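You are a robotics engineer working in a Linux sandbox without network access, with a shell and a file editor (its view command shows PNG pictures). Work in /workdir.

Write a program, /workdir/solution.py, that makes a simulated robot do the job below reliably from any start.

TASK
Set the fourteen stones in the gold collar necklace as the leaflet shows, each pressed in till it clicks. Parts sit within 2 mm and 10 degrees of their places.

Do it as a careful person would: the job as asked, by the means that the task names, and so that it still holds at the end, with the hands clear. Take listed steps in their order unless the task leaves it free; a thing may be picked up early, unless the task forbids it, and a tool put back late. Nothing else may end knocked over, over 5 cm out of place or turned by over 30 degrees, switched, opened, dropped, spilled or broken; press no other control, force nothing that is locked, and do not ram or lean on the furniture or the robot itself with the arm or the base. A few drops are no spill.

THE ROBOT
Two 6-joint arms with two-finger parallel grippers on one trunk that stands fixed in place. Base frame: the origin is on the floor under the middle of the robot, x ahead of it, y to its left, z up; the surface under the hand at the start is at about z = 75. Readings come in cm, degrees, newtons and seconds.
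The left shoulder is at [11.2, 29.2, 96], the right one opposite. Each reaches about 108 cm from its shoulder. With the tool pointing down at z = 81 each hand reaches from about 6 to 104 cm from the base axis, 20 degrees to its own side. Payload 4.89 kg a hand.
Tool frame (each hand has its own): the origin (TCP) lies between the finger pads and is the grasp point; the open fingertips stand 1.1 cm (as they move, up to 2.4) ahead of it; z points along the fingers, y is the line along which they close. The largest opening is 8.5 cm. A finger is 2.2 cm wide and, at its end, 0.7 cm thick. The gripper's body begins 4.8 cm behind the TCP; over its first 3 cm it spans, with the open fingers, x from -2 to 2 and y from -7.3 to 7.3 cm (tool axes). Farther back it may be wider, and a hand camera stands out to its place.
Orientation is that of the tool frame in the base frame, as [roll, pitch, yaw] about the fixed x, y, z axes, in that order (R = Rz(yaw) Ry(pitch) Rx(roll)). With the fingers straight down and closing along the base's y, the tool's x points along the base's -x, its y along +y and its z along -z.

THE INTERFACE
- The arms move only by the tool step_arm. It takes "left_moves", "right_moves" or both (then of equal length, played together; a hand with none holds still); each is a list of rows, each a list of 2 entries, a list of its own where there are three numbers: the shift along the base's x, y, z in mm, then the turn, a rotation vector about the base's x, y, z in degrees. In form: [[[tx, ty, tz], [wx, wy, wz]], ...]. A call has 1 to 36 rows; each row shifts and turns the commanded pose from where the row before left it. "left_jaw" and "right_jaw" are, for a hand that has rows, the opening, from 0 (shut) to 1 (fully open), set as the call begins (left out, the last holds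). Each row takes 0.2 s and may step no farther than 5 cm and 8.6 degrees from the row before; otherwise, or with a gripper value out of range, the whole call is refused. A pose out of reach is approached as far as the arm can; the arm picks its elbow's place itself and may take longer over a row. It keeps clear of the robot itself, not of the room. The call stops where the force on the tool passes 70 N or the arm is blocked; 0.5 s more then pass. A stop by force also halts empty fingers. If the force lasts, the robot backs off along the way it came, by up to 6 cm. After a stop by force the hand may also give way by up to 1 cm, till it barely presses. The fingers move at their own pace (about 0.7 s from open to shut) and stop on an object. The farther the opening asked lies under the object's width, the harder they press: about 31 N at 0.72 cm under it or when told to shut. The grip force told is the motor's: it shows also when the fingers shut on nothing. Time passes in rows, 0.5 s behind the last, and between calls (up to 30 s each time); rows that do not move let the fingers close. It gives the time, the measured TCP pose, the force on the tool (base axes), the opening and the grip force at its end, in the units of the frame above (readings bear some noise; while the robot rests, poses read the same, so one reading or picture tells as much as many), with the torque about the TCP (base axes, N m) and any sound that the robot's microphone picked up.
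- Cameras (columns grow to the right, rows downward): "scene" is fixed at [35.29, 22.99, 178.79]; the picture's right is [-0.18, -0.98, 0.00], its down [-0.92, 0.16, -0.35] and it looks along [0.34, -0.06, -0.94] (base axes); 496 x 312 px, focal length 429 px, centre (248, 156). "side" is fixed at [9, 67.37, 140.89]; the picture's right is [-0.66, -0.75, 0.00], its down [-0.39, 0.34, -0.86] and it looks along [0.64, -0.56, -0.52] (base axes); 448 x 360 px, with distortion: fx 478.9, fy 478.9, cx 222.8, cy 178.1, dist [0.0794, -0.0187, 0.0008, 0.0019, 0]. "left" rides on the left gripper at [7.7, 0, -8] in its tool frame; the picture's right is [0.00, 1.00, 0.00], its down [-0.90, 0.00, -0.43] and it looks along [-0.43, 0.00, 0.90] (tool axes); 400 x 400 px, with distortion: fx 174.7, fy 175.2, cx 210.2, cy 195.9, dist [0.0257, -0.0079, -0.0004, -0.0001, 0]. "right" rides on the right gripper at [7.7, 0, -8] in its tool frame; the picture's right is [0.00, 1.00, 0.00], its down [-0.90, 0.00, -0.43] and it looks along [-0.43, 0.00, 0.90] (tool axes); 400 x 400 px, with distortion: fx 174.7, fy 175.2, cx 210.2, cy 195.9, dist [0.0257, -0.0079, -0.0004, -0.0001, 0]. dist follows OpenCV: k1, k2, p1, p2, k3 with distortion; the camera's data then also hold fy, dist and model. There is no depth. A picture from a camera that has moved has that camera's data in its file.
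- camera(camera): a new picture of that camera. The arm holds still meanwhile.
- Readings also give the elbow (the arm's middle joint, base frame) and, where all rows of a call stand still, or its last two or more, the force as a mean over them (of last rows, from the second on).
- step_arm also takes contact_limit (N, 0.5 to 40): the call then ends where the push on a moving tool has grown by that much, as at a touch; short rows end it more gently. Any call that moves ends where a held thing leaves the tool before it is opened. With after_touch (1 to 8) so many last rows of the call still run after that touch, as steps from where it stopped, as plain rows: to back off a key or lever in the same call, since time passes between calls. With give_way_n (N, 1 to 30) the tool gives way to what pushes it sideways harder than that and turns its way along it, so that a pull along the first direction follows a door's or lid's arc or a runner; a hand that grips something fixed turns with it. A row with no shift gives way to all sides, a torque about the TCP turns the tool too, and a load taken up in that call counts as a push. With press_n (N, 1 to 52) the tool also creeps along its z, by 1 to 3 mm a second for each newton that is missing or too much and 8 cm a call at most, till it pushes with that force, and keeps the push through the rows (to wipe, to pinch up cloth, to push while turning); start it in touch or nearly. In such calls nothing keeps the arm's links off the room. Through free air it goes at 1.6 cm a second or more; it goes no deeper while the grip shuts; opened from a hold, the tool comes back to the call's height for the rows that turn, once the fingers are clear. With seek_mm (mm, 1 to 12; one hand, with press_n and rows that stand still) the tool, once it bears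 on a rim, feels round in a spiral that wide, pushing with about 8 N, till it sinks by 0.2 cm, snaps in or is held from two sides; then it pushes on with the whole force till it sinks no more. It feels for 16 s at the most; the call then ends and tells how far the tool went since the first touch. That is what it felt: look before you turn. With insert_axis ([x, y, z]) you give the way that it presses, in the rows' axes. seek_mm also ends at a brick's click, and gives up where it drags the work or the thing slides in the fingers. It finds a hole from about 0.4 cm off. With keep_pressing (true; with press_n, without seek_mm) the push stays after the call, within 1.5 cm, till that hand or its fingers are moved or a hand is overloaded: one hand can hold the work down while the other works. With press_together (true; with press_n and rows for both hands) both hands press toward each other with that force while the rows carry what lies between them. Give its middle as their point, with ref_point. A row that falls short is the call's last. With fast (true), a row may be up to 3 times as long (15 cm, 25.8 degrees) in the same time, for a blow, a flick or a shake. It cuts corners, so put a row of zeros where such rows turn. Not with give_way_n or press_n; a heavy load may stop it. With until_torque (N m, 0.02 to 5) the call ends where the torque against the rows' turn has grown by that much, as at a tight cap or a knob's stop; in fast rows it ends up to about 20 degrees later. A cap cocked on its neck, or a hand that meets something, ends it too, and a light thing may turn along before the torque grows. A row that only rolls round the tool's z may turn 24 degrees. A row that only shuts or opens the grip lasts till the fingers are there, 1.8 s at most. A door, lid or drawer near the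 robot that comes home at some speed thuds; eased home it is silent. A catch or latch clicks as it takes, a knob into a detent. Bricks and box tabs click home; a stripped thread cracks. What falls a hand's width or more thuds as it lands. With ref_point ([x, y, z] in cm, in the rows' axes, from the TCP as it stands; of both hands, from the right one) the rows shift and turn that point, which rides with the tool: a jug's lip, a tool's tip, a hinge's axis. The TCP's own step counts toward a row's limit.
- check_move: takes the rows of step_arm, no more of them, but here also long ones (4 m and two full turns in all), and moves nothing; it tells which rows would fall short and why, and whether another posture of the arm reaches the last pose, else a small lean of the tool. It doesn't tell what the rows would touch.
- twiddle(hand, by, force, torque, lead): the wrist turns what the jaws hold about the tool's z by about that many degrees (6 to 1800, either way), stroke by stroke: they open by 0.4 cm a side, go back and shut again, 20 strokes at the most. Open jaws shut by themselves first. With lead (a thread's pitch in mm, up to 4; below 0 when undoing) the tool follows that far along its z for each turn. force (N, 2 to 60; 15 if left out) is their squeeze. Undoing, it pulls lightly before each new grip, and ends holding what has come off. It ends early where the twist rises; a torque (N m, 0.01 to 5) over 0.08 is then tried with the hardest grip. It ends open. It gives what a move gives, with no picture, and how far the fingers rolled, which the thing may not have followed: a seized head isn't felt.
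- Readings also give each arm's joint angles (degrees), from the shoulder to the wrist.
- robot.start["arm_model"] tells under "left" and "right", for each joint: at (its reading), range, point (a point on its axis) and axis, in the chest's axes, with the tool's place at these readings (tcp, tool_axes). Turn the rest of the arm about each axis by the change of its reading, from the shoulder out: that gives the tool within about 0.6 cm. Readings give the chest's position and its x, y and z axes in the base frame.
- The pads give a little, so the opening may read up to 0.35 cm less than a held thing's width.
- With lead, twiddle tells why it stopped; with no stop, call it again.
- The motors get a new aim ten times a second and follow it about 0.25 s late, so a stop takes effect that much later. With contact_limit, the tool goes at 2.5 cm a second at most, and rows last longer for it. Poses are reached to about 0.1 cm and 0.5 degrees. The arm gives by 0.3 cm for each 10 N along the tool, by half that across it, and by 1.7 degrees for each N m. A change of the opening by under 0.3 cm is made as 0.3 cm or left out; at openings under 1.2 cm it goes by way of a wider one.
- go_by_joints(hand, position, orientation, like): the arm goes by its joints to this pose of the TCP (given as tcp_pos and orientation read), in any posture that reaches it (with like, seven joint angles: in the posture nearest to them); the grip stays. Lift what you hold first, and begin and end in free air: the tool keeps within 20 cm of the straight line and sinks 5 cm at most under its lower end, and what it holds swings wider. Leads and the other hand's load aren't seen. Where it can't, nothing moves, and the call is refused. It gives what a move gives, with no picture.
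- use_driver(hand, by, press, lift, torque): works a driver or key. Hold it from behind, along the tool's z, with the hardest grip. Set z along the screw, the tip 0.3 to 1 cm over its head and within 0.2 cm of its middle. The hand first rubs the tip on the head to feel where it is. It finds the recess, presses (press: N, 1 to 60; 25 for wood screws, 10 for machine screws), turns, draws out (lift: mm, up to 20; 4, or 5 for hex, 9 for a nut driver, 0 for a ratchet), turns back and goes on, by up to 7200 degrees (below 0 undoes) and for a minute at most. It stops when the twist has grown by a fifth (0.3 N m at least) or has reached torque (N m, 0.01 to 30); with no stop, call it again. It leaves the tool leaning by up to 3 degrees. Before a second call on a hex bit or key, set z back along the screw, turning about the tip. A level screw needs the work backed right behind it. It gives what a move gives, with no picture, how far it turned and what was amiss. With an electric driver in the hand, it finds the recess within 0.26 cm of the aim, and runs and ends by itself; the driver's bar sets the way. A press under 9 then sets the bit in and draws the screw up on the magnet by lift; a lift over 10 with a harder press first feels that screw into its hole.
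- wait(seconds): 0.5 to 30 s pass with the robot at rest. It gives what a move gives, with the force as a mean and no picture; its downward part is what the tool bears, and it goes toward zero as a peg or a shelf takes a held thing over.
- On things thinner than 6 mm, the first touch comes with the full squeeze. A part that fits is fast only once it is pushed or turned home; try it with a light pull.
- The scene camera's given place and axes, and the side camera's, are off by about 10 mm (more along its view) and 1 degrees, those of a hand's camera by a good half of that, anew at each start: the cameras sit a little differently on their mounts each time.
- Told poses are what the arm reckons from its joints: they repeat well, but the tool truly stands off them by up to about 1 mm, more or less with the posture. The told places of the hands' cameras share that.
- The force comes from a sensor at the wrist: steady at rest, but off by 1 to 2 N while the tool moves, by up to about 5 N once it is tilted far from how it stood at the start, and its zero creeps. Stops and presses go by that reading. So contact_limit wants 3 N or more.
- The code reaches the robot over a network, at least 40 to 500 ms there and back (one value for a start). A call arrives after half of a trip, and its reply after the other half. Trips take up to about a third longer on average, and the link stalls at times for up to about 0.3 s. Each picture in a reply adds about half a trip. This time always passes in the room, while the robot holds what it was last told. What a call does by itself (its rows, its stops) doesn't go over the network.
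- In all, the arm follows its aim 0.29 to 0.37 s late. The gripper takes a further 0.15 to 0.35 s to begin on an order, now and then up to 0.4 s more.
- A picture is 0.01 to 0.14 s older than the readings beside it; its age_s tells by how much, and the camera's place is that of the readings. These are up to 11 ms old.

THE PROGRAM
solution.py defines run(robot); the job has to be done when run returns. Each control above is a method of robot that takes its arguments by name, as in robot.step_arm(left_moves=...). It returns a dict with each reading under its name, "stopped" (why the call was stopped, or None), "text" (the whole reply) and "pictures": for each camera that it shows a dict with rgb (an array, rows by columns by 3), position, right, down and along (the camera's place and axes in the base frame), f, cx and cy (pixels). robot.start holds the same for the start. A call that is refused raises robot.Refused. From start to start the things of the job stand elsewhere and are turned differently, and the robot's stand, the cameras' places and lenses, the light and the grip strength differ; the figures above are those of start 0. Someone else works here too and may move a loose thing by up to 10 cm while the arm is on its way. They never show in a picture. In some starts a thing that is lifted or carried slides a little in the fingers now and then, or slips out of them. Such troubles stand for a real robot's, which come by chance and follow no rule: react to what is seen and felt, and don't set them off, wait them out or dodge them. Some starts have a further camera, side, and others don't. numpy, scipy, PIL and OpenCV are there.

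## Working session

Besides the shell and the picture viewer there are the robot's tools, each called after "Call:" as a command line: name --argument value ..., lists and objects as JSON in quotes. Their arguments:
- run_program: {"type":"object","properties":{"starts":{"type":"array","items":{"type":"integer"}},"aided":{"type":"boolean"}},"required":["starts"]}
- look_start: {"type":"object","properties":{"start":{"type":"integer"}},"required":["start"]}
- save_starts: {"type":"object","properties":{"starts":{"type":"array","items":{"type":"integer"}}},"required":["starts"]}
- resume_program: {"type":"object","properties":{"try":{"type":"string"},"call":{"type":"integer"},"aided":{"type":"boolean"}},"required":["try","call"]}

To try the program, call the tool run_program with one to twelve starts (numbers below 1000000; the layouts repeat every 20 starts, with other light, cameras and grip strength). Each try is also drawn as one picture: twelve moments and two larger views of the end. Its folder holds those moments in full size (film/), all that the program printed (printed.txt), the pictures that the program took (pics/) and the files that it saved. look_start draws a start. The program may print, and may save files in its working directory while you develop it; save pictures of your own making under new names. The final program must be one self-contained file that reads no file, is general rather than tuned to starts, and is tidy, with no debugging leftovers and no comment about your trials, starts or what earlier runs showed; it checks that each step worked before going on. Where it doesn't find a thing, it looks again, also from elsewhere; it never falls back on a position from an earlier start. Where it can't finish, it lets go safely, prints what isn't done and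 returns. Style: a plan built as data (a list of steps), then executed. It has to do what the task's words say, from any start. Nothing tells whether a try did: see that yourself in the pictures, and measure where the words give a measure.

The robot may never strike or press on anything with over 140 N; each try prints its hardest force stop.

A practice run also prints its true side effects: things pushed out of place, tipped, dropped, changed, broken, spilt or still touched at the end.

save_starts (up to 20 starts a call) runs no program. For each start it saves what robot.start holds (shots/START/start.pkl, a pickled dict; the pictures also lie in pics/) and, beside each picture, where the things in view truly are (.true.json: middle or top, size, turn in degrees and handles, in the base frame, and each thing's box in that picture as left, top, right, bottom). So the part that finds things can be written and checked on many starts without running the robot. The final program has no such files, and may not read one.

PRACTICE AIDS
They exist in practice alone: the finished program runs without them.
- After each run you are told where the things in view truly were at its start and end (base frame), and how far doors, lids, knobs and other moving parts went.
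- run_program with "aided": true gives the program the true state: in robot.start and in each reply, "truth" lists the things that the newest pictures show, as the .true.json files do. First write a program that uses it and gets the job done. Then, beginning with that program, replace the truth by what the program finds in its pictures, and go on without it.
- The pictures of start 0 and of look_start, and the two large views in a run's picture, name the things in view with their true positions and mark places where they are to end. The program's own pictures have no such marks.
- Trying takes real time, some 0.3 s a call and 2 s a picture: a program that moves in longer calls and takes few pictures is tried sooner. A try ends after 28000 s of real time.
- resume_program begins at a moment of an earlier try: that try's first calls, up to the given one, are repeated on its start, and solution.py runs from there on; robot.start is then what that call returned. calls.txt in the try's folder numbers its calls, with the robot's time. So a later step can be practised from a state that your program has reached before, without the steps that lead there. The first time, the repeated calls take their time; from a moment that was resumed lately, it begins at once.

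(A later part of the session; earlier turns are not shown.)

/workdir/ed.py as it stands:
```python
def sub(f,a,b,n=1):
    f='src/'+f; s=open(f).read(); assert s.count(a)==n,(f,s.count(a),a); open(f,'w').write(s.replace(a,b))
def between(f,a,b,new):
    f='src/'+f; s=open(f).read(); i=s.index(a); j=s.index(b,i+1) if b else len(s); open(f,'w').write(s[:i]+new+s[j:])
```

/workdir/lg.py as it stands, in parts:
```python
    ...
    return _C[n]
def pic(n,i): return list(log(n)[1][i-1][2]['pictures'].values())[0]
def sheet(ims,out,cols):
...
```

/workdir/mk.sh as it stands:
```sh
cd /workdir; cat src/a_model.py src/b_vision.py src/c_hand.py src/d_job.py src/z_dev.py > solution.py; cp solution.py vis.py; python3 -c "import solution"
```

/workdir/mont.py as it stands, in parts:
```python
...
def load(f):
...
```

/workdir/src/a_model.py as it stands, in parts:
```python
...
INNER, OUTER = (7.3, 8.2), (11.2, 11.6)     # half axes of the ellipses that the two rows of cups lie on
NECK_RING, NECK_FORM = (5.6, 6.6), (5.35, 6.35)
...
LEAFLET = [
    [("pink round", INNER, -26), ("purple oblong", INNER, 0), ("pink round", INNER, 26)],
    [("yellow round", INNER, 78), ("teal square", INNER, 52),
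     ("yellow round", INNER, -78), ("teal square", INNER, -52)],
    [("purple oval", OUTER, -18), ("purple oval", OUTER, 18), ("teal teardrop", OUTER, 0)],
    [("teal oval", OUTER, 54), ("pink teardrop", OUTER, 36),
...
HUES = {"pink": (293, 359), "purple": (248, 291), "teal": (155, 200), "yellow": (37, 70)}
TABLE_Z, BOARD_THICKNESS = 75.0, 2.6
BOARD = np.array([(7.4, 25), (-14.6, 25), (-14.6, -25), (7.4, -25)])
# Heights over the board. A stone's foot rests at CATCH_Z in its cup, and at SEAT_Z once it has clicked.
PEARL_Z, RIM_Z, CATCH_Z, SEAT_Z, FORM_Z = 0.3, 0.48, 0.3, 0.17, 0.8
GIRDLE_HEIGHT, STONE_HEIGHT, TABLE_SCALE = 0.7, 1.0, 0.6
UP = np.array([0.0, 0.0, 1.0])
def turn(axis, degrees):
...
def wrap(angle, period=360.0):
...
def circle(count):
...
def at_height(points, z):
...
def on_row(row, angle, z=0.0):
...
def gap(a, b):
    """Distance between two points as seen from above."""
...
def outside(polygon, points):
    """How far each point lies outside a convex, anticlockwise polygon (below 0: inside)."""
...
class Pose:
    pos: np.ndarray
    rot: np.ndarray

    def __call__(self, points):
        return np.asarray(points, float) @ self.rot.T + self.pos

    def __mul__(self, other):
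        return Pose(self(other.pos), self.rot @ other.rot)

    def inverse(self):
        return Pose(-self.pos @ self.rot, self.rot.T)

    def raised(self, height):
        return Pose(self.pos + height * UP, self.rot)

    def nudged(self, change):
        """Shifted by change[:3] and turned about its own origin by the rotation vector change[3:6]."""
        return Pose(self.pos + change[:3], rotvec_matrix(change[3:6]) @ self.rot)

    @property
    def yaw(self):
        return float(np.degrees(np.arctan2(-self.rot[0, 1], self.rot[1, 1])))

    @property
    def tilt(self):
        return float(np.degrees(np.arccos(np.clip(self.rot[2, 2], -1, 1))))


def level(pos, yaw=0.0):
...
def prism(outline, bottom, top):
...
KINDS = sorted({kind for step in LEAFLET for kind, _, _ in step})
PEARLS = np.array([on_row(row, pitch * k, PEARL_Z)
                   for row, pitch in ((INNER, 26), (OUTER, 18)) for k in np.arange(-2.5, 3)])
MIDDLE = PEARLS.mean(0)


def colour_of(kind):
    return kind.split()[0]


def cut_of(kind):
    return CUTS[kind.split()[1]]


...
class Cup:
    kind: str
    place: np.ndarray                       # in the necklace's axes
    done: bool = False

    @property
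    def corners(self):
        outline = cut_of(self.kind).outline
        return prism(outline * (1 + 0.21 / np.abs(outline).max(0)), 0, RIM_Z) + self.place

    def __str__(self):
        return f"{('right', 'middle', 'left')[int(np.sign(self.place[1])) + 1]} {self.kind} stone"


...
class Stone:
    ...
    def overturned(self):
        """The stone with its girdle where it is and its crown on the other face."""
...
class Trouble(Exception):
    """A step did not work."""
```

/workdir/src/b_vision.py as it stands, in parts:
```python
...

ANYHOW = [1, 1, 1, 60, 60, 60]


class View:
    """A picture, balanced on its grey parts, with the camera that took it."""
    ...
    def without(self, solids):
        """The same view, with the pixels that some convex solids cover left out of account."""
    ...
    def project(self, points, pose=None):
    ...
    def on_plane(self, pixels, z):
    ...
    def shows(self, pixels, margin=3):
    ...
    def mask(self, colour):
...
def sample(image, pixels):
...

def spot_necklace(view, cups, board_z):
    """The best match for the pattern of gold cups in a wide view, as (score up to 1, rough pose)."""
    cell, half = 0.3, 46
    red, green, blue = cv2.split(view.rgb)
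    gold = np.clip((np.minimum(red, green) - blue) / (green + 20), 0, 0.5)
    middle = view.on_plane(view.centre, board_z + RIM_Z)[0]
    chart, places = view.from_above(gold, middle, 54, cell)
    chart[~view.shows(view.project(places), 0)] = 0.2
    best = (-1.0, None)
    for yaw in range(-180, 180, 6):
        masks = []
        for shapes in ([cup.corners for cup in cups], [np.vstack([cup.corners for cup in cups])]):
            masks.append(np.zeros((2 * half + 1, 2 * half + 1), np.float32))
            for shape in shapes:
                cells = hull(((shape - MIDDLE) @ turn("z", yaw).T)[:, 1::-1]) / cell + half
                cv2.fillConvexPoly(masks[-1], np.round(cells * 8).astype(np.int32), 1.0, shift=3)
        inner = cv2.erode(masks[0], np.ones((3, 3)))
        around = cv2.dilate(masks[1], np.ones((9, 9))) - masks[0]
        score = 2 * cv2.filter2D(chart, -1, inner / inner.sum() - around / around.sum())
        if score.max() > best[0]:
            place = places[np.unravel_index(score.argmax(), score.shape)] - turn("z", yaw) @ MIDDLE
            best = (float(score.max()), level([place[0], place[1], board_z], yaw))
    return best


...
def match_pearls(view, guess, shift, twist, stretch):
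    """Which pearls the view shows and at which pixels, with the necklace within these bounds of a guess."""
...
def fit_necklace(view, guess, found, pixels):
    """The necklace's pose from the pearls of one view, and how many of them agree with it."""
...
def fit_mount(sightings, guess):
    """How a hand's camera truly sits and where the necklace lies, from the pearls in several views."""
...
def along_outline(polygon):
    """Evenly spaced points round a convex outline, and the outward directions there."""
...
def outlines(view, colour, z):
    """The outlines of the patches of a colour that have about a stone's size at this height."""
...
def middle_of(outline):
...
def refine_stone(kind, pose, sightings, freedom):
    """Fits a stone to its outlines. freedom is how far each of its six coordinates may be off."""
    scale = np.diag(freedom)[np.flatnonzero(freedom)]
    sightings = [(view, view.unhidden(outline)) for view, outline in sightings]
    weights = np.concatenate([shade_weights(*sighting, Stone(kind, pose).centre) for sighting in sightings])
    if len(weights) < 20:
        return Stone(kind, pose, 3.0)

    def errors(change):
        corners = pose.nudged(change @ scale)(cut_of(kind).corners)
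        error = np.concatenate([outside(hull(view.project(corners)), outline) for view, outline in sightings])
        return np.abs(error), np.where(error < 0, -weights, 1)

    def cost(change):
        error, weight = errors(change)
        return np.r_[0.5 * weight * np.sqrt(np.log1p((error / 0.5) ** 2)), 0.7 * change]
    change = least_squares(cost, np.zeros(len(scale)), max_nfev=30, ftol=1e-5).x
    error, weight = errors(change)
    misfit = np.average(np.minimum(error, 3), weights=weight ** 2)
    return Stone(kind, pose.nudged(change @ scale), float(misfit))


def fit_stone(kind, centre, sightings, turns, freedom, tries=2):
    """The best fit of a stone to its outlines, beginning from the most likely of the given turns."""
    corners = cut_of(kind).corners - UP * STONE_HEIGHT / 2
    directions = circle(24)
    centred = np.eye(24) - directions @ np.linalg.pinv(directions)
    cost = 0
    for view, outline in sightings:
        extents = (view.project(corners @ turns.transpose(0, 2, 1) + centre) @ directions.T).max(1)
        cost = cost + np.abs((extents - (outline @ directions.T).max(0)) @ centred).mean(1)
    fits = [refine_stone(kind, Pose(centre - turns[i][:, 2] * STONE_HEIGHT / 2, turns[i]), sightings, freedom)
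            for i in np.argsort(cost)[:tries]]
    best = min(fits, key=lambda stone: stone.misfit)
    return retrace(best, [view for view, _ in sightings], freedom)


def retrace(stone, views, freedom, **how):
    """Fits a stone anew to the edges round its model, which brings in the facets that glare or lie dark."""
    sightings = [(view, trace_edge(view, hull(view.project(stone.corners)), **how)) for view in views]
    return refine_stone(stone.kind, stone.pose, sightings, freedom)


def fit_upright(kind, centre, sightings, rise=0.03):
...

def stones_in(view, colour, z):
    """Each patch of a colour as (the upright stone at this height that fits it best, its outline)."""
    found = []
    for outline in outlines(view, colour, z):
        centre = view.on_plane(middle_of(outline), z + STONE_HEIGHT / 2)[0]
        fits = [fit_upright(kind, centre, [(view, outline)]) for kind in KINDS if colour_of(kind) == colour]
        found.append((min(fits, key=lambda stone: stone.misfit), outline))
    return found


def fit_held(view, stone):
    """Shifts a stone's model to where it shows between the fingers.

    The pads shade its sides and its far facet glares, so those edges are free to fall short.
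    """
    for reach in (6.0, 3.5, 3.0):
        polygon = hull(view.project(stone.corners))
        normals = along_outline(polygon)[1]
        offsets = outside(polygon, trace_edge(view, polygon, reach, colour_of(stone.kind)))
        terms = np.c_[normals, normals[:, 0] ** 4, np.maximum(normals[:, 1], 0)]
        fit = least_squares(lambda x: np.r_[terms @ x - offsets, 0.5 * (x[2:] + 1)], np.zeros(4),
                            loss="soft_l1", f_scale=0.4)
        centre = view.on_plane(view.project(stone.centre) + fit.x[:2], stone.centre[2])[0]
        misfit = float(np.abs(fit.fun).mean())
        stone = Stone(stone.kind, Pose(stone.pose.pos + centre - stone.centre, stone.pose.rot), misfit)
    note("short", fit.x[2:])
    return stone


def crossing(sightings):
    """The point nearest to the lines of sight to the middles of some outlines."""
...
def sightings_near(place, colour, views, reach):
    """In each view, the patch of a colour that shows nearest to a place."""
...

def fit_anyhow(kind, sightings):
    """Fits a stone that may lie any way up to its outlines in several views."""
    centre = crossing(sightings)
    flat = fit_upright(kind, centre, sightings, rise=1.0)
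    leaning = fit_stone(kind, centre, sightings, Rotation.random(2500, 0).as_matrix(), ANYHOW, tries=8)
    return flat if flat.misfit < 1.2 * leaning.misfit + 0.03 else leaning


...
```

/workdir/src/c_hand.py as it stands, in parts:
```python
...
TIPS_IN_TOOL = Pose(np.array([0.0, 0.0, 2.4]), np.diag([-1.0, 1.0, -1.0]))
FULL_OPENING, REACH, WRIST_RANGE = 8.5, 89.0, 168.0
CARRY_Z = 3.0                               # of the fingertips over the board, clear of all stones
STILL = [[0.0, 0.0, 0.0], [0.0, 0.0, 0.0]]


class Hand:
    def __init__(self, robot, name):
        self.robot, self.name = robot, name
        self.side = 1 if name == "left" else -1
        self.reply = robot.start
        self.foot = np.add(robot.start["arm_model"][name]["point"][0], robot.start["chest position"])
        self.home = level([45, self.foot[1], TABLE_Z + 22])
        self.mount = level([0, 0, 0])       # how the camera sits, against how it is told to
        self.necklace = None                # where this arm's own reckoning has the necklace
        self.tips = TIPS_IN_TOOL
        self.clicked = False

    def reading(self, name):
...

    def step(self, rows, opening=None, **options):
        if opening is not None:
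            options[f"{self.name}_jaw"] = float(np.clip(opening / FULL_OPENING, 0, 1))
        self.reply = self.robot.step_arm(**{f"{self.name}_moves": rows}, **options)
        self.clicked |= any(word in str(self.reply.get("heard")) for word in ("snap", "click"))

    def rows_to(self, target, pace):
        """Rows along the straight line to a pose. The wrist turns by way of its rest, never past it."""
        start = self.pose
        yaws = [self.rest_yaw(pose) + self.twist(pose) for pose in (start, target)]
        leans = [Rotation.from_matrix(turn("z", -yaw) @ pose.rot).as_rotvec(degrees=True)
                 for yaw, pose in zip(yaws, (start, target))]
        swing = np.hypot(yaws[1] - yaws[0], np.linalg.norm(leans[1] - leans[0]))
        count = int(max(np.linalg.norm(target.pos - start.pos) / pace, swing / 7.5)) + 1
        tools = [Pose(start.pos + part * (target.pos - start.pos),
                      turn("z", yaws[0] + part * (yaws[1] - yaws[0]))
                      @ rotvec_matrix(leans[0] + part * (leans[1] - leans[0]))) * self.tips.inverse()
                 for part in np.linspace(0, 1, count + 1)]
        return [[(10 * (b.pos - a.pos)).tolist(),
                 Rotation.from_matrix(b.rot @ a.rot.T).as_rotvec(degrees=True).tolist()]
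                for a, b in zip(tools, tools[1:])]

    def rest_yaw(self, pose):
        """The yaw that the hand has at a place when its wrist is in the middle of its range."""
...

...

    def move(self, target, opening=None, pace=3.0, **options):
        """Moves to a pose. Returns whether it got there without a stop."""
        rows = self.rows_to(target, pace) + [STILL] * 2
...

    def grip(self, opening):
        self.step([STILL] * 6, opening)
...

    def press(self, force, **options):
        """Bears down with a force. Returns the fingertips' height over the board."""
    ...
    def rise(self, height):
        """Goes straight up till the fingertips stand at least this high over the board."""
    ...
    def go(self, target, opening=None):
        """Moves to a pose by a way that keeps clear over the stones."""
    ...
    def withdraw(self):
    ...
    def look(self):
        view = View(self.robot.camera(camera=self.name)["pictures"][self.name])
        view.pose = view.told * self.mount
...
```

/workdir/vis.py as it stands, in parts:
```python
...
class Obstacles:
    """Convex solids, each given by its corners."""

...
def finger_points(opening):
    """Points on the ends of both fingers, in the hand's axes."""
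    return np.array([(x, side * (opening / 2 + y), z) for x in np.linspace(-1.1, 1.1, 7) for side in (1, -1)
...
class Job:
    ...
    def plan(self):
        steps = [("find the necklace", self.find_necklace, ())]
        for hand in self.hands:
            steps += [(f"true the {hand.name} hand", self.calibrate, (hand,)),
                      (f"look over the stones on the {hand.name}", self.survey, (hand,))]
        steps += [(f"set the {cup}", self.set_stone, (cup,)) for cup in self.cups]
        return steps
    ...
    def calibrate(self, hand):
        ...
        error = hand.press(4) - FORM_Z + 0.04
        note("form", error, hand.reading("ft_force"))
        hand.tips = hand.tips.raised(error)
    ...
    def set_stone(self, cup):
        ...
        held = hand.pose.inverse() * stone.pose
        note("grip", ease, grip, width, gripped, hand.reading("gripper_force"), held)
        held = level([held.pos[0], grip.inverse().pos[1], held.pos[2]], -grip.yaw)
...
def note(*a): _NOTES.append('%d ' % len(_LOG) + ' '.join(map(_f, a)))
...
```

View /workdir/v/a.png

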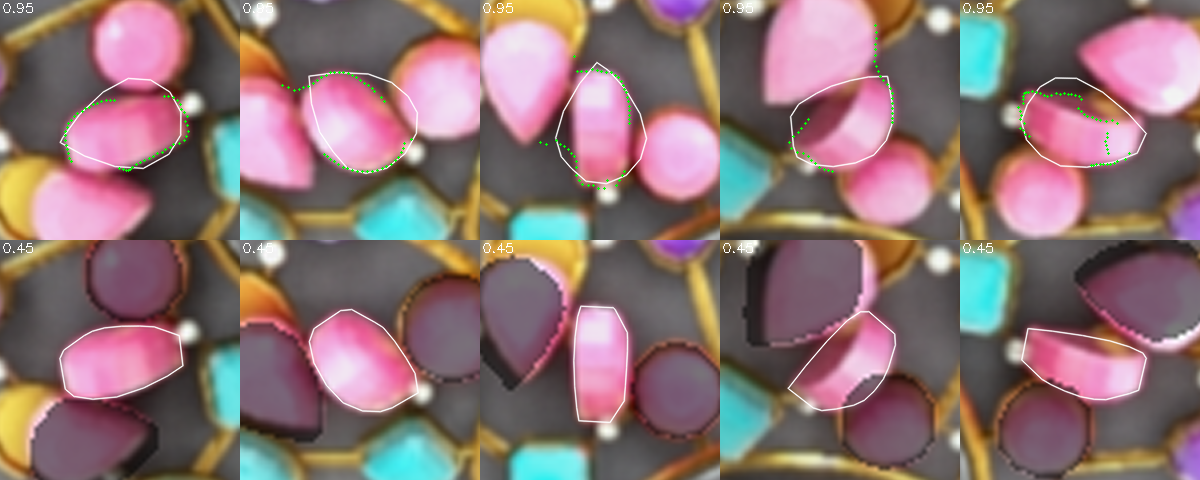

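```bash
cd /workdir; cp -r src src_draft; python3 - <<'E'
from ed import *
between('b_vision.py','def fit_anyhow(',None,'''def fit_anyhow(colour, sightings):
    """The stone of a colour, lying any way up, that best fits its outlines in several views."""
    centre, turns = crossing(sightings), Rotation.random(2500, 0).as_matrix()
    flat = best_of(fit_upright(kind, centre, sightings, rise=1.0) for kind in kinds_of(colour))
    for tries in (8, 160):
        leaning = best_of(fit_stone(kind, centre, sightings, turns, ANYHOW, tries) for kind in kinds_of(colour))
        if min(flat.misfit, leaning.misfit) < 0.45:
            break
    return flat if flat.misfit < 1.2 * leaning.misfit + 0.03 else leaning
''')
sub('b_vision.py','''    best = min(fits, key=lambda stone: stone.misfit)
    return retrace(best, ''','''    return retrace(best_of(fits), ''')
sub('b_vision.py','def fit_stone(','''def best_of(stones):
    return min(stones, key=lambda stone: stone.misfit)


def fit_stone(''')
sub('b_vision.py','def retrace(stone, views, freedom, **how):','def retrace(stone, views, freedom):')
sub('b_vision.py',', **how)) for view',')) for view')
between('b_vision.py','def stones_in(','def fit_held','''def stones_in(view, colour, z):
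    """For each patch of a colour near the camera, the upright stone at this height that fits it best."""
    for outline in outlines(view, colour, z):
        centre = view.on_plane(middle_of(outline), z + STONE_HEIGHT / 2)[0]
        if gap(centre, view.pose.pos) < SIGHT:
            yield best_of(fit_upright(kind, centre, [(view, outline)]) for kind in kinds_of(colour))


''')
sub('b_vision.py','    note("short", fit.x[2:])\n','')
sub('b_vision.py','ANYHOW = [1, 1, 1, 60, 60, 60]\n','''ANYHOW = [1, 1, 1, 60, 60, 60]              # the freedom of a stone that may lie any way up
SIGHT = 14.0                                # how far aside of a hand's camera stones are made out
''')
sub('a_model.py','def cut_of(','''def kinds_of(colour):
    return [kind for kind in KINDS if colour_of(kind) == colour]


def cut_of(''')
sub('a_model.py','''    [("yellow round", INNER, 78), ("teal square", INNER, 52),
     ("yellow round", INNER, -78), ("teal square", INNER, -52)],''','''    [("teal square", INNER, 52), ("yellow round", INNER, 78),
     ("teal square", INNER, -52), ("yellow round", INNER, -78)],''')
sub('a_model.py','PEARL_Z, RIM_Z, CATCH_Z, SEAT_Z, FORM_Z = 0.3, 0.48, 0.3, 0.17, 0.8','PEARL_Z, LINK_Z, RIM_Z, CATCH_Z, SEAT_Z, FORM_Z = 0.3, 0.33, 0.48, 0.3, 0.17, 0.8')
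sub('a_model.py','''MIDDLE = PEARLS.mean(0)
''','''MIDDLE = PEARLS.mean(0)
FORM = prism(circle(32) * NECK_FORM, -1, FORM_Z)
GROUND = [FORM, prism(BOARD, -9, 0), prism(circle(4) * 200, -9, -BOARD_THICKNESS)]
BOARD_EDGING = [prism(np.vstack([circle(4) * 0.7 + a + (b - a) * i / 20 for i in (piece, piece + 1)]), -0.1, 0.1)
                for a, b in zip(BOARD, np.roll(BOARD, 1, 0)) for piece in range(20)]
''')
sub('a_model.py','''    done: bool = False
''','''    done: bool = False
    regrips: int = 0                        # how often its stone was put down again for sitting badly in the hand
''')
sub('a_model.py','''    def __str__(self):''','''    @property
    def seated(self):
        return cut_of(self.kind).corners + self.place + SEAT_Z * UP

    def __str__(self):''')

sub('c_hand.py','FULL_OPENING, REACH, WRIST_RANGE = 8.5, 89.0, 168.0\n','''FULL_OPENING, PAD_HALF_WIDTH = 8.5, 1.1
REACH, WRIST_RANGE = 80.0, 168.0            # of the forearm's end from the shoulder; of the last joint
WRIST_HEIGHT, WRIST_LINK, ARM_OFFSET = 26.6, 10.0, 13.4
''')
sub('c_hand.py','''        self.necklace = None                # where this arm's own reckoning has the necklace
''','''        self.necklace = level([0, 0, TABLE_Z + BOARD_THICKNESS])        # in this arm's own reckoning
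''')
sub('c_hand.py','''    def step(self, rows''','''    @property
    def holds(self):
        return self.reading("gripper_force") > 5 and self.reading("width") > 0.5

    def listen(self, reply):
        self.clicked |= any(word in str(reply.get("heard")) for word in ("snap", "click"))
        return reply

    def step(self, rows''')
between('c_hand.py','        self.reply = self.robot.step_arm','\n    def rows_to','''        self.reply = self.listen(self.robot.step_arm(**{f"{self.name}_moves": rows}, **options))
''')
sub('c_hand.py','yaws = [self.rest_yaw(pose) + self.twist(pose) for pose in (start, target)]','yaws = [self.wound_yaw(start), self.wound_yaw(target)]')
between('c_hand.py','    def rest_yaw(','    def move(','''    def posture(self, pose):
        """The arm's bearing, the turn of its last joint and the place of its forearm's end at a pose."""
        wrist = pose(UP * WRIST_HEIGHT)
        skew = np.arcsin(min(ARM_OFFSET / gap(wrist, self.foot), 1))
        bearing = np.degrees(np.arctan2(*(wrist - self.foot)[1::-1]) + self.side * skew)
        outward = np.cross(turn("z", bearing)[:, 1], pose.rot[:, 2])
        twist = np.degrees(np.arctan2(-outward @ pose.rot[:, 1], outward @ pose.rot[:, 0]))
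        return bearing, twist, wrist - WRIST_LINK * outward / np.linalg.norm(outward)

    def wound_yaw(self, pose):
        bearing, twist, _ = self.posture(pose)
        return bearing + twist + wrap(pose.yaw - bearing - twist)

    def reaches(self, pose):
        """Whether the arm can take a pose, clear of the board, of what stands behind it and of the other arm."""
        _, twist, forearm = self.posture(pose)
        body = (self.necklace.inverse() * pose)(BODY)
        back = BOARD[:, 0].max() + np.minimum(0.6 * (body[:, 2] + BOARD_THICKNESS), 10)
        return bool(30 < np.linalg.norm(forearm - self.foot) < REACH and abs(twist) < WRIST_RANGE
                    and forearm[2] > self.board_z + 11 and body[:, 2].min() > 1.8 and np.all(body[:, 0] < back)
                    and gap(pose(UP * WRIST_HEIGHT), self.home.pos * [1, -1, 1]) > 22)

''')
sub('c_hand.py','''STILL = [[0.0, 0.0, 0.0], [0.0, 0.0, 0.0]]
''','''STILL = [[0.0, 0.0, 0.0], [0.0, 0.0, 0.0]]
# Outermost points of the knuckles, the camera and the wrist.
BODY = np.vstack([[(x, y, 7.2) for x in (-2, 2) for y in (-7.3, 7.3)],
                  [(-9.7, y, z) for y in (-2.2, 2.2) for z in (9.4, 12.5)],
                  at_height(circle(8) * 4.2, 11), prism(circle(8) * 6, 21, 33)])
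''')
sub('c_hand.py','''    def grip(self, opening):''','''    def lower(self, target):
        """Moves slowly to a pose, or till it touches something. Returns how far it stays above it."""
        self.move(target, pace=0.35, contact_limit=7)
        return self.pose.pos[2] - target.pos[2]

    def grip(self, opening):''')
sub('c_hand.py','View(self.robot.camera(camera=self.name)["pictures"]','View(self.listen(self.robot.camera(camera=self.name))["pictures"]')
E
cat > src/d_job.py <<'E'


# ---------------------------------------------------------------- gripping

GRIP_Z = 0.3                                # of the fingertips over a stone's foot, so they clear the rim
SQUEEZE, RELEASE = 0.3, 0.4                 # how much narrower and wider than a stone the fingers go
PICK_PITCHES = (-35, -30, -20, -10, 0, 10, 20, 30, 40, 50, 55, 60)
PUT_PITCHES = np.arange(-35.0, 61, 5)
# How bad it is to let a stone go at each tilt: it falls on its foot, stands on its side or stays overturned.
TILT_DRAWBACK = np.array([(0, 0), (40, 0.2), (50, 0.5), (60, 1.5), (80, 1.5), (86, 1), (92, 1), (100, 2.5), (180, 2)])


class Obstacles:
    """Convex solids, each given by its corners."""

    def __init__(self, solids):
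        self.solids = [(corners.min(0), corners.max(0), np.unique(ConvexHull(corners).equations.round(6), axis=0))
                       for corners in solids]

    def clearance(self, points, enough):
        """How far each point keeps from all the solids (below 0: inside one), up to what is enough."""
        least = np.full(points.shape[:-1], float(enough))
        for low, high, faces in self.solids:
            near = np.all((points > low - enough) & (points < high + enough), -1)
            least[near] = np.minimum(least[near], (points[near] @ faces[:, :3].T + faces[:, 3]).max(1))
        return least


@dataclass(eq=False)
class Grip:
    pose: Pose                              # of the hand, in the stone's axes
    width: float
    drawback: float
    put: float = 0.0                        # the stone's yaw in its cup, or the hand's pitch as it puts it down


def finger_points(opening):
    """Points on the ends of both fingers, in the hand's axes."""
    return np.array([(x, side * (opening / 2 + y), z)
                     for x in np.linspace(-PAD_HALF_WIDTH, PAD_HALF_WIDTH, 7) for side in (1, -1)
                     for y, z in ((0, 0), (0.4, 0), (0.75, 0), (0, 0.7), (0.9, 0.7), (1.3, 1.6), (1.9, 2.8))])


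def upright_grips(kind):
    """The ways to hold a stone squarely from above."""
    cut = cut_of(kind)
    for yaw in cut.grip_yaws:
        width = np.ptp(cut.corners @ turn("z", yaw)[:, 1])
        for shift in (0.0, -0.45, 0.45):
            pose = level([cut.waist, 0, GRIP_Z], yaw) * level([shift, 0, 0])
            yield Grip(pose, width, 0.25 * abs(shift) + 0.2 * width)


def pinches(kind):
    """All lines along which pads can close on a stone, as (axes with y along it, width, what each pad meets)."""
    outline = cut_of(kind).outline
    rim = np.vstack([outline, along_outline(outline)[0]])
    skin = np.vstack([at_height(rim, z) for z in np.linspace(0, GIRDLE_HEIGHT, 8)]
                     + [prism(rim * TABLE_SCALE, 0, STONE_HEIGHT)])
    for rot in [turn("z", yaw) for yaw in range(0, 360, 15)] + [turn("x", 90), turn("x", -90)]:
        local = skin @ rot
        a, b = (local[side * local[:, 1] > (side * local[:, 1]).max() - 0.07] for side in (1, -1))
        if max(a[:, 0].min() - b[:, 0].max(), b[:, 0].min() - a[:, 0].max()) < 0.1:
            yield Pose(rot @ (middle_of(a) + middle_of(b)) / 2, rot), np.ptp(local[:, 1]), (a @ rot.T, b @ rot.T)


def pad_cover(patch):
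    """The part of a patch of points, given in the hand's axes, that lies well within a pad."""
    depth = np.minimum(PAD_HALF_WIDTH - np.abs(patch[..., 0]), patch[..., 2])
    return np.clip(depth / 0.2, 0, 1).mean(-1)


def put_drawbacks(held, shifts, urge):
    """For each shift of the hand on a stone and each pitch: how bad it is to put the stone down so."""
    ups = turn("y", PUT_PITCHES[:, None])[:, 2]
    tilts = np.degrees(np.arccos(np.clip(ups @ held.pose.rot[:, 2], -1, 1)))
    lowest = (held.corners @ ups.T).min(0)
    fall = np.maximum(lowest - shifts @ ups.T + PAD_HALF_WIDTH * np.abs(ups[:, 0]) + 0.1, 0)
    top_heavy = np.maximum(ups @ held.centre - lowest - 0.85, 0)
    return urge * np.interp(tilts, *TILT_DRAWBACK.T) + 1.5 * (fall + top_heavy) + 0.004 * np.abs(PUT_PITCHES)


def righting_grips(stone, obstacles, hand, urge):
    """The ways to take a stone however it lies, and to put it down more upright by pitching the hand."""
    shifts = np.array([(x, 0, z) for x in (-0.8, -0.4, -0.2, 0, 0.2, 0.4, 0.8) for z in np.arange(-0.5, 0.5, 0.07)])
    for pinch, width, patches in pinches(stone.kind):
        line = stone.pose * pinch
        roll = np.degrees(np.arcsin(np.clip(line.rot[2, 1], -1, 1)))
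        fingers = finger_points(width + 0.6) + shifts[:, None]
        for pitch in PICK_PITCHES:
            pose = Pose(line.pos, turn("z", line.yaw) @ turn("x", roll) @ turn("y", pitch))
            if abs(roll) > 35 or not hand.reaches(pose):
                continue
            held = Stone(stone.kind, pose.inverse() * stone.pose)
            cover = np.min([pad_cover(held.pose(patch) - shifts[:, None]) for patch in patches], 0)
            clearance = obstacles.clearance(pose(fingers), 0.25).min(1)
            taking = (3 * np.maximum(0.45 - cover, 0) + 15 * np.maximum(0.15 - cover, 0) - clearance
                      + 6 * np.maximum(0.1 - clearance, 0) + 0.004 * abs(pitch) + 0.012 * abs(roll))
            drawbacks = taking[:, None] + put_drawbacks(held, shifts, urge)
            i, j = np.unravel_index(drawbacks.argmin(), drawbacks.shape)
            yield Grip(held.pose.inverse() * level(shifts[i]), width, drawbacks[i, j], PUT_PITCHES[j])


# ---------------------------------------------------------------- the job

ATTEMPTS = 24                               # handlings of one stone
GOOD_FIT, POOR_FIT = 0.75, 1.1
# Views as the hand's (height, yaw, pitch) over the necklace, and as its (yaw, pitch) round a stone.
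NECKLACE_VIEWS = [(10, 0, 0), (3, 60, 0), (3, 0, 22), (3, -60, 0), (3, 0, -12), (6, 30, 10), (6, -30, 10), (14, 0, 8)]
STONE_VIEWS = [(-100, 10), (-45, -10), (0, 20), (45, -10), (100, 10), (70, 0), (0, -15), (-70, 0), (0, -30)]
LOOKOUTS = [(x, y, 0) for x in (-7, 3, -22) for y in (0, 10, -10, 20, -20, 32, -32)]


class Job:
    def __init__(self, robot):
        self.robot = robot
        self.hands = [Hand(robot, "left"), Hand(robot, "right")]
        self.hand = self.hands[0]           # the one at work; the other keeps out of its way
        self.cups = [Cup(kind, on_row(row, angle)) for step in LEAFLET for kind, row, angle in step]
        self.loose = []                     # the stones that wait their turn, as last seen
        self.variety = np.random.default_rng(0)     # keeps a second try from being the same as the first

    def plan(self):
        """The steps as (what is done, the method that does it, its arguments)."""
        steps = [("find the necklace", self.find_necklace, ())]
        for hand in self.hands:
            steps += [(f"true the {hand.name} hand's camera", self.true_camera, (hand,)),
                      (f"true the {hand.name} hand's height", self.true_height, (hand,)),
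                      (f"look over the stones on the {hand.name}", self.survey, (hand,))]
        steps += [("count the stones", self.count_stones, ())]
        steps += [(f"set the {cup}", self.set_stone, (cup,)) for cup in self.cups]
        return steps + [("look the necklace over", self.inspect, ())]

    # ---- what is known of the work

    @property
    def necklace(self):
        return self.hand.necklace

    def local(self, points):
        return self.necklace.inverse()(points)

    def frame(self):
        """The frame's cups, its pearls, and one slab for all its links."""
        links = np.vstack([circle(24) * NECK_RING] + [cup.place[:2] for cup in self.cups])
        solids = [cup.corners for cup in self.cups] + [prism(circle(8) * 0.25, -0.25, 0.25) + p for p in PEARLS]
        return [self.necklace(solid) for solid in solids + [prism(links, -1, LINK_Z)]]

    def stones(self, colours=HUES):
        return ([self.necklace(cup.seated) for cup in self.cups if cup.done and colour_of(cup.kind) in colours]
                + [stone.corners for stone in self.loose if colour_of(stone.kind) in colours])

    def ground(self):
        return [self.necklace(solid) for solid in GROUND]

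    def obstacles(self):
        return Obstacles(self.frame() + self.stones() + self.ground())

    def lookalikes(self, colour):
        """The known things that have a colour. Gold and pale wood pass for yellow."""
        others = [cup.corners for cup in self.cups] + BOARD_EDGING if colour == "yellow" else []
        return self.stones([colour]) + [self.necklace(solid) for solid in others]

    def elbow_room(self, places):
        """How far the board is bare round each place, up to 4 cm."""
        places = at_height(places[:, :2], self.hand.board_z)
        room = Obstacles(self.frame() + self.stones()).clearance(places, 4)
        return np.minimum(room, -outside(BOARD, self.local(places)[:, :2]))

    def use(self, hand):
        for other in self.hands:
            if other is not hand:
                other.withdraw()
        self.hand = hand
        return hand

    def use_hand_for(self, *places):
        """Takes the hand on the first place's side, unless only the other one reaches all the places."""
        across = self.local(places[0])[1] + 3 * self.hand.side
        return self.use(max(self.hands, key=lambda hand: (
            all(hand.reaches(level(place)) for place in places), hand.side * across)))

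    # ---- looking

    def wide_views(self):
        yield from map(View, self.robot.start["pictures"].values())
        for hand in self.hands:
            hand.withdraw()
        for camera in self.robot.start["pictures"]:
            yield View(self.robot.camera(camera=camera)["pictures"][camera])
        for hand in self.hands:
            for across in (25, 0):
                self.use(hand).go(level([55, across * hand.side, TABLE_Z + 22]))
                yield hand.look()

    def find_necklace(self):
        for view in self.wide_views():
            score, pose = spot_necklace(view, self.cups, self.hand.board_z)
            if score > 0.55:
                for hand in self.hands:
                    hand.necklace = pose
                return
        raise Trouble("it shows in no camera")

    def necklace_views(self):
        hand = self.hand
        for height, yaw, pitch in NECKLACE_VIEWS:
            pose = level(hand.necklace(MIDDLE), yaw) * Pose(np.array([4.0, 0, height]), turn("y", pitch))
            if hand.reaches(pose) and hand.go(pose):
                yield hand.look()

    def true_camera(self, hand):
        """Finds how the hand's camera sits, and the necklace exactly, from the pearls between the cups."""
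        self.use(hand)
        sightings = []
        for view in self.necklace_views():
            found, pixels = match_pearls(view, hand.necklace, *((2, 8) if sightings else (5, 12)), 0.12)
            if len(found) >= 7:
                sightings.append((view, found, pixels))
                hand.mount, hand.necklace, error = fit_mount(sightings, hand.necklace)
            if len(sightings) == 5:
                break
        note("cal", [len(s[1]) for s in sightings], hand.mount.pos, hand.necklace, error)
        if len(sightings) < 3 or error > 0.6:
            raise Trouble("the pearls do not show well enough")

    def true_height(self, hand):
        """Finds how far the fingertips truly stand out, by a light touch on the neck form."""
        hand.go(level(hand.necklace([-2, 0, FORM_Z + 0.4])), 0)
        hand.press(5)
        error = hand.press(4) - FORM_Z + 0.04
        hand.rise(CARRY_Z)
        note("form", error)
        if abs(error) > 0.6:
            raise Trouble("the neck form is not felt where it is seen")
        hand.tips = hand.tips.raised(error)

    def track_necklace(self, view, shift=1.0, twist=6, least=4):
        """Follows the frame, which lies loose. Returns whether the view showed enough of its pearls."""
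        found, pixels = match_pearls(view, self.necklace, shift, twist, 0.03)
        if len(found) < least:
            return False
        pose, agreeing = fit_necklace(view, self.necklace, found, pixels)
        if agreeing >= least:
            self.hand.necklace = pose.raised(self.hand.board_z - pose.pos[2])
        return agreeing >= least

    def look_down_on(self, place):
        """A view from as nearly above a place as the hand gets."""
        hand = self.use_hand_for(place)
        poses = [Pose(np.array([place[0] + ahead, place[1], hand.board_z + 4]), turn("y", pitch))
                 for ahead in range(5, -30, -3) for pitch in (12, 0)]
        hand.go(next(filter(hand.reaches, poses), hand.home), FULL_OPENING)
        view = hand.look()
        self.track_necklace(view, least=7)
        return view

    def take_stock(self, view, colours=HUES):
        """Notes the stones that a view shows standing on the bare board."""
        frame = Obstacles(self.frame())
        for colour in colours:
            for stone in stones_in(view, colour, self.hand.board_z):
                known = [other for other in self.loose if gap(other.centre, stone.centre) < 1.2]
                bare = frame.clearance(stone.corners, 1).min() > 0 > outside(BOARD, self.local(stone.centre)[:2])
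                if bare and stone.misfit < min([GOOD_FIT] + [other.misfit + 0.05 for other in known]):
                    self.loose = [other for other in self.loose if other not in known] + [stone]

    def survey(self, hand):
        self.take_stock(self.look_down_on(hand.necklace([-7, 18 * hand.side, 0])))
        note("survey", len(self.loose), [s.misfit for s in self.loose])

    def count_stones(self):
        for kind in KINDS:
            while sum(stone.kind == kind for stone in self.loose) < sum(cup.kind == kind for cup in self.cups):
                fuller_side = np.sign(sum(np.sign(self.local(stone.centre)[1]) for stone in self.loose) + 0.5)
                stone = self.find(kind, self.necklace([0, -15 * fuller_side, 0]))
                self.loose.append(stone)

    def examine(self, colour, place):
        """Looks at a place from several sides. Returns the stone of a colour that lies there, if any."""
        hand, views = self.hand, []
        swing = self.variety.uniform(-15, 15)
        over = [place[0], place[1], max(place[2] + 2.5, hand.board_z + CARRY_Z)]
        for yaw, pitch in STONE_VIEWS:
            pose = level(over, yaw + swing) * Pose(np.array([1.0, 0, 0]), turn("y", pitch))
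            if len(views) < 5 and hand.reaches(pose) and hand.go(pose, FULL_OPENING):
                views.append(hand.look())
                self.track_necklace(views[-1], least=7)
        views = [view.without(self.lookalikes(colour)) for view in views]
        for reach in (1.8, 1.0):
            sightings = sightings_near(place, colour, views, reach)
            if len(sightings) < 3:
                note("EXAMINE few", place, len(views), len(sightings))
                return None
            place = crossing(sightings)
        stone = fit_anyhow(colour, sightings)
        other = stone.overturned()
        if stone.pose.tilt > 1:
            other = retrace(other, [view for view, _ in sightings], ANYHOW)
        note("EXAMINE", len(sightings), stone, other.pose, other.misfit, "board", hand.board_z)
        return min(stone, other, key=self.unlikelihood)

    def unlikelihood(self, stone):
        """Outlines hardly tell which face is up, but a stone neither floats nor sinks into the ground."""
        sunk = -Obstacles(self.ground()).clearance(stone.corners, 0).min()
        propped = Obstacles(self.frame()).clearance(at_height(stone.corners[:, :2], self.hand.board_z), 1).min() < 0
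        return stone.misfit + sunk + (-0.2 if propped else 0.5) * stone.centre[2]

    def patches(self, view, colour, near):
        """The places of what may be an unknown stone of a colour, the most likely first."""
        view, found = view.without(self.lookalikes(colour)), []
        turns = Rotation.random(600, 0).as_matrix()
        for outline in outlines(view, colour, self.hand.board_z):
            place = view.on_plane(middle_of(outline), self.hand.board_z + 0.6)[0]
            on_board = outside(BOARD, self.local(place)[:2]) < 0.3
            if not on_board:
                place = view.on_plane(middle_of(outline), place[2] - BOARD_THICKNESS)[0]
            if gap(place, view.pose.pos) < SIGHT and self.local(place)[0] < BOARD[:, 0].max() + 3:
                misfit = min(fit_stone(kind, place, [(view, outline)], turns, [1, 1, 0.2, 60, 60, 60]).misfit
                             for kind in kinds_of(colour))
                if misfit < 0.5 or (on_board and (colour != "yellow" or misfit < GOOD_FIT)):
                    found.append((misfit + 0.03 * gap(place, near) - on_board, place))
        return [place for _, place in sorted(found, key=lambda patch: patch[0])]

    def feel_in_cups(self, kind, near, reach):
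        """Feels for a stone in the open cups round a place, where a yellow one does not show against the gold."""
        for cup in sorted(self.cups, key=lambda cup: gap(self.necklace(cup.place), near)):
            if not cup.done and gap(self.necklace(cup.place), near) < reach:
                hand = self.use_hand_for(self.necklace(cup.place))
                middle = hand.necklace * level(cup.place + [cut_of(cup.kind).waist, 0, 0.4])
                height = self.touch(middle, 0.8)
                hand.rise(CARRY_Z)
                note("FEEL", str(cup), height)
                if height > 1.0:
                    return Stone(kind, middle)
        return None

    def find(self, kind, near):
        """Searches for a stone, from the place where it was last outward."""
        colour = colour_of(kind)
        near = np.r_[near[:2], self.hand.board_z]
        note("FIND", kind, near)
        for limit, reach in ((GOOD_FIT, 5), (POOR_FIT, 40)):
            examined = []
            for lookout in [near] + sorted(self.necklace(LOOKOUTS), key=lambda place: gap(place, near)):
                view = self.look_down_on(lookout)
                self.take_stock(view, set(HUES) - {colour})
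                for place in self.patches(view, colour, near):
                    if all(gap(place, other) > 1 for other in examined):
                        examined.append(place)
                        stone = self.examine(colour, place)
                        if stone and stone.misfit < limit:
                            if stone.kind == kind:
                                return stone
                            self.loose.append(stone)
                if lookout is near and colour == "yellow" and (stone := self.feel_in_cups(kind, near, reach)):
                    return stone
            self.loose = [stone for stone in self.loose if colour_of(stone.kind) != colour or stone.kind == kind]
        raise Trouble(f"no {kind} stone is to be found")

    def confirm(self, stone, cup):
        """Looks at a stone from where the hand would take it. Returns it if it still stands there."""
        hand = self.use_hand_for(stone.centre, self.necklace(cup.place))
        grip = self.setting_grip(stone, cup)
        if not grip or not hand.go((stone.pose * grip.pose).raised(CARRY_Z - GRIP_Z), 4.0):
            return None
        view = hand.look()
        for seen in stones_in(view, colour_of(stone.kind), hand.board_z):
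            if seen.kind == stone.kind and seen.misfit < GOOD_FIT and gap(seen.centre, stone.centre) < 0.4:
                self.take_stock(view)
                note("stone", seen, seen.centre - stone.centre)
                return seen
        return None

    def inspect(self):
        unseen = list(self.cups)
        for view in self.necklace_views():
            for cup in list(unseen):
                pixel = view.project(self.necklace(cup.place + STONE_HEIGHT * UP))
                if view.shows(pixel) and sample(view.mask(colour_of(cup.kind)), pixel + 3 * circle(8)[None]).any():
                    unseen.remove(cup)
            if not unseen:
                return
        raise Trouble("not seen in its cup: " + ", ".join(map(str, unseen)))

    # ---- handling

    def take(self, stone, grip):
        """Closes the fingers on a stone and lifts it. Returns whether it came along."""
        hand, pose, obstacles = self.hand, stone.pose * grip.pose, self.obstacles()
        opening = max(grip.width + np.array([1.0, 0.8, 0.6]),
                      key=lambda wide: round(obstacles.clearance(pose(finger_points(wide)), 0.15).min(), 2))
        line = pose.rot[:, 1]
        if hand.go(Pose(pose.pos + 1.2 * (UP - line * line[2]), pose.rot), opening):
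            above = hand.lower(pose)
            if abs(above) > 0.07 and not hand.reply["stopped"]:
                above += hand.lower(hand.pose.raised(-0.7 * above)) - 0.7 * above
            if above < 0.3:
                hand.grip(grip.width - SQUEEZE)
                if not hand.holds:
                    hand.grip(grip.width - 3 * SQUEEZE)
            note("take", pose, hand.pose.pos - pose.pos, grip.width, opening, hand.reading("width"), hand.reading("gripper_force"), hand.reading("ft_force"))
        hand.rise(CARRY_Z)
        return hand.holds

    def put_down(self, held, pitch=0.0):
        """Puts the stone that the hand holds on a bare patch of the board, with the hand at a pitch."""
        hand = self.hand
        places = self.necklace([(x, y * hand.side, 0) for x in np.arange(-11, 3, 0.5) for y in np.arange(10, 22, 0.5)])
        merits = self.elbow_room(places) - 0.04 * np.linalg.norm(places - hand.pose.pos, axis=1)
        lean = turn("y", pitch)
        height = max(0.03 - (held.corners @ lean[2]).min(), PAD_HALF_WIDTH * abs(lean[2, 0]) + 0.1)
        centred = Pose(np.r_[-(lean @ held.centre)[:2], height], lean)
        yaws = hand.pose.yaw + np.array(sorted(range(-180, 180, 10), key=abs))
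        poses = (level(place, yaw) * centred for place in places[np.argsort(-merits)] for yaw in yaws)
        pose = next(filter(hand.reaches, poses), None)
        if pose is None:
            raise Trouble("there is no room to put the stone down")
        if hand.go(pose.raised(CARRY_Z - height)) and hand.move(pose.raised(0.7), pace=1.0):
            hand.lower(pose)
        elif hand.holds:
            raise Trouble("the hand is held up on its way")
        note("PUT", pose, hand.pose.pos - pose.pos, hand.holds, hand.reading("ft_force"))
        hand.grip(hand.reading("width") + 2 * RELEASE)
        hand.rise(CARRY_Z + 1)

    def stand_up(self, stone):
        """Takes a stone that lies badly to the bare board, and turns it as far upright as one grip can."""
        urge = 1.5 if self.elbow_room(stone.centre[None])[0] > 2 else 0.4
        grip = min(righting_grips(stone, self.obstacles(), self.hand, urge), default=None,
                   key=lambda grip: grip.drawback + self.variety.uniform(0, 0.1))
        if grip is None:
            raise Trouble("the stone lies out of reach")
        held = Stone(stone.kind, grip.pose.inverse())
        note("STAND UP", stone, urge, grip.drawback, "put", grip.put, (Pose(UP, turn("y", grip.put)) * held.pose).tilt)
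        if self.take(stone, grip):
            self.put_down(held, grip.put)

    def setting_grip(self, stone, cup):
        """The grip that leaves the fingers the most room at a stone and at its cup, if it stands free."""
        hand = self.hand
        if stone.pose.tilt > 1 or abs(stone.pose.pos[2] - hand.board_z) > 0.2:
            return None
        at_stone, at_cup = Obstacles(self.frame() + self.stones()), Obstacles(self.stones() + [self.necklace(FORM)])
        choices = []
        for grip in upright_grips(stone.kind):
            pick = stone.pose * grip.pose
            room = at_stone.clearance(pick(finger_points(grip.width + 0.8)), 0.35).min()
            for yaw in range(0, 360, cut_of(cup.kind).period) if room > 0 and hand.reaches(pick) else ():
                seat = self.necklace * level(cup.place + SEAT_Z * UP, yaw) * grip.pose
                spare = at_cup.clearance(seat(finger_points(grip.width + RELEASE)), 0.35).min()
                blind = max(gap(seat([-4, 0, 0]), self.necklace(MIDDLE)) - 7, 0)
                drawback = grip.drawback - room - spare + 0.001 * (abs(pick.yaw) + abs(seat.yaw)) + 0.02 * blind
                if spare > -0.05 and hand.reaches(seat):
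                    choices.append(Grip(grip.pose, grip.width, drawback, yaw))
        return min(choices, key=lambda grip: grip.drawback, default=None)

    def hover_over(self, seat, colour):
        """A pose near a seat at which the held stone shows against no thing of its own colour."""
        hand, lookalikes = self.hand, Obstacles(self.lookalikes(colour))
        seat = seat.raised(hand.board_z + CARRY_Z - seat.pos[2])
        poses = [seat * level([x, y, 0]) for x in (0, 1, 2, 3) for y in (0, -1.5, 1.5, -3, 3)]
        return max(poses, key=lambda pose: (
            hand.reaches(pose), lookalikes.clearance(pose([[2, 0, -2.6]]), 2.0)[0] - 0.15 * gap(pose.pos, seat.pos)))

    def insert(self, stone, cup, grip):
        """Carries a stone that stands on the board to its cup and presses it in."""
        hand, held = self.hand, Stone(stone.kind, grip.pose.inverse())

        def seat(height):
            return self.necklace * level(cup.place + height * UP, grip.put) * held.pose.inverse()
        if not self.take(Stone(stone.kind, stone.pose.raised(hand.board_z - stone.pose.pos[2])), grip):
            return
        hand.go(self.hover_over(seat(0), colour_of(stone.kind)))
        if not hand.holds:
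            return
        view = hand.look()
        seen = fit_held(view, Stone(stone.kind, hand.pose * held.pose))
        slide = (hand.pose.inverse() * seen.pose).pos - held.pose.pos
        note("held", slide, hand.reading("width"), seen, "hand", hand.pose)
        if np.linalg.norm(slide) < 0.35 and seen.misfit < POOR_FIT and abs(hand.reading("width") - grip.width) < 0.1:
            held.pose = Pose(held.pose.pos + slide, held.pose.rot)
        elif cup.regrips < 2:
            cup.regrips += 1
            return self.put_down(held)
        if not (self.track_necklace(view) or any(self.track_necklace(v, 4, 30, 7) for v in self.necklace_views())):
            raise Trouble("the necklace no longer shows")
        note("necklace", self.necklace)
        if hand.go(seat(RIM_Z + 0.9)):
            height = CATCH_Z - 0.15 + hand.lower(seat(CATCH_Z - 0.15))
            note("down", hand.pose.pos - seat(0).pos, hand.reading("ft_force"))
            if hand.holds and height < RIM_Z + 0.25:
                return self.press_in(cup, on_rim=height > CATCH_Z + 0.1)
        hand.rise(CARRY_Z)
        if hand.holds:
            self.put_down(held)

    def press_in(self, cup, on_rim):
        """Presses the held stone into its cup and lets it go; where that is not enough, the fingertips press."""
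        hand = self.hand
        width = hand.grip(0)
        if on_rim:
            hand.press(24, seek_mm=3)
            note("SEEK", hand.pose, hand.clicked)
        for force in (24, 32):
            if not hand.clicked:
                hand.press(force)
                note("press", force, hand.pose.pos[2] - hand.board_z, hand.reading("ft_force"), hand.clicked)
        hand.press(2)
        hand.grip(width + RELEASE)
        hand.rise(CARRY_Z)
        if not hand.clicked:
            self.press_home(Stone(cup.kind, self.necklace * level(cup.place + CATCH_Z * UP)), cup)

    def touch(self, place, lowest):
        """Feels down with shut fingertips over a place. Returns the height of what they meet, or the lowest."""
        hand = self.hand
        hand.go(place.raised(hand.board_z + CARRY_Z - place.pos[2]), 0)
        if hand.lower(place.raised(hand.board_z + lowest - place.pos[2])) < 0.15:
            return lowest
        return hand.press(4)

    def press_home(self, stone, cup):
        """Presses on a stone with the fingertips, if it lies upright in its cup. Returns whether it is home."""
        hand, cut = self.hand, cut_of(cup.kind)
        lie = self.necklace.inverse() * stone.pose
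        if gap(lie.pos, cup.place) > 0.35 or lie.tilt > 15 or abs(wrap(lie.yaw, cut.period)) > 15:
            return False
        top = self.touch(self.necklace * level(cup.place + [cut.waist / 2, 0, 0]), 0.9)
        if lie.pos[2] + 0.85 * STONE_HEIGHT < top < CATCH_Z + STONE_HEIGHT + 0.13:
            for force in (35, 50):
                if not hand.clicked:
                    hand.press(force)
            hand.clicked |= max(lie.pos[2] - 0.04, top - STONE_HEIGHT) < (SEAT_Z + CATCH_Z) / 2
        note("PRESS HOME", lie, top, hand.clicked)
        hand.rise(CARRY_Z)
        return hand.clicked

    def set_stone(self, cup):
        place = self.necklace(cup.place)
        stone = min((stone for stone in self.loose if stone.kind == cup.kind), default=None,
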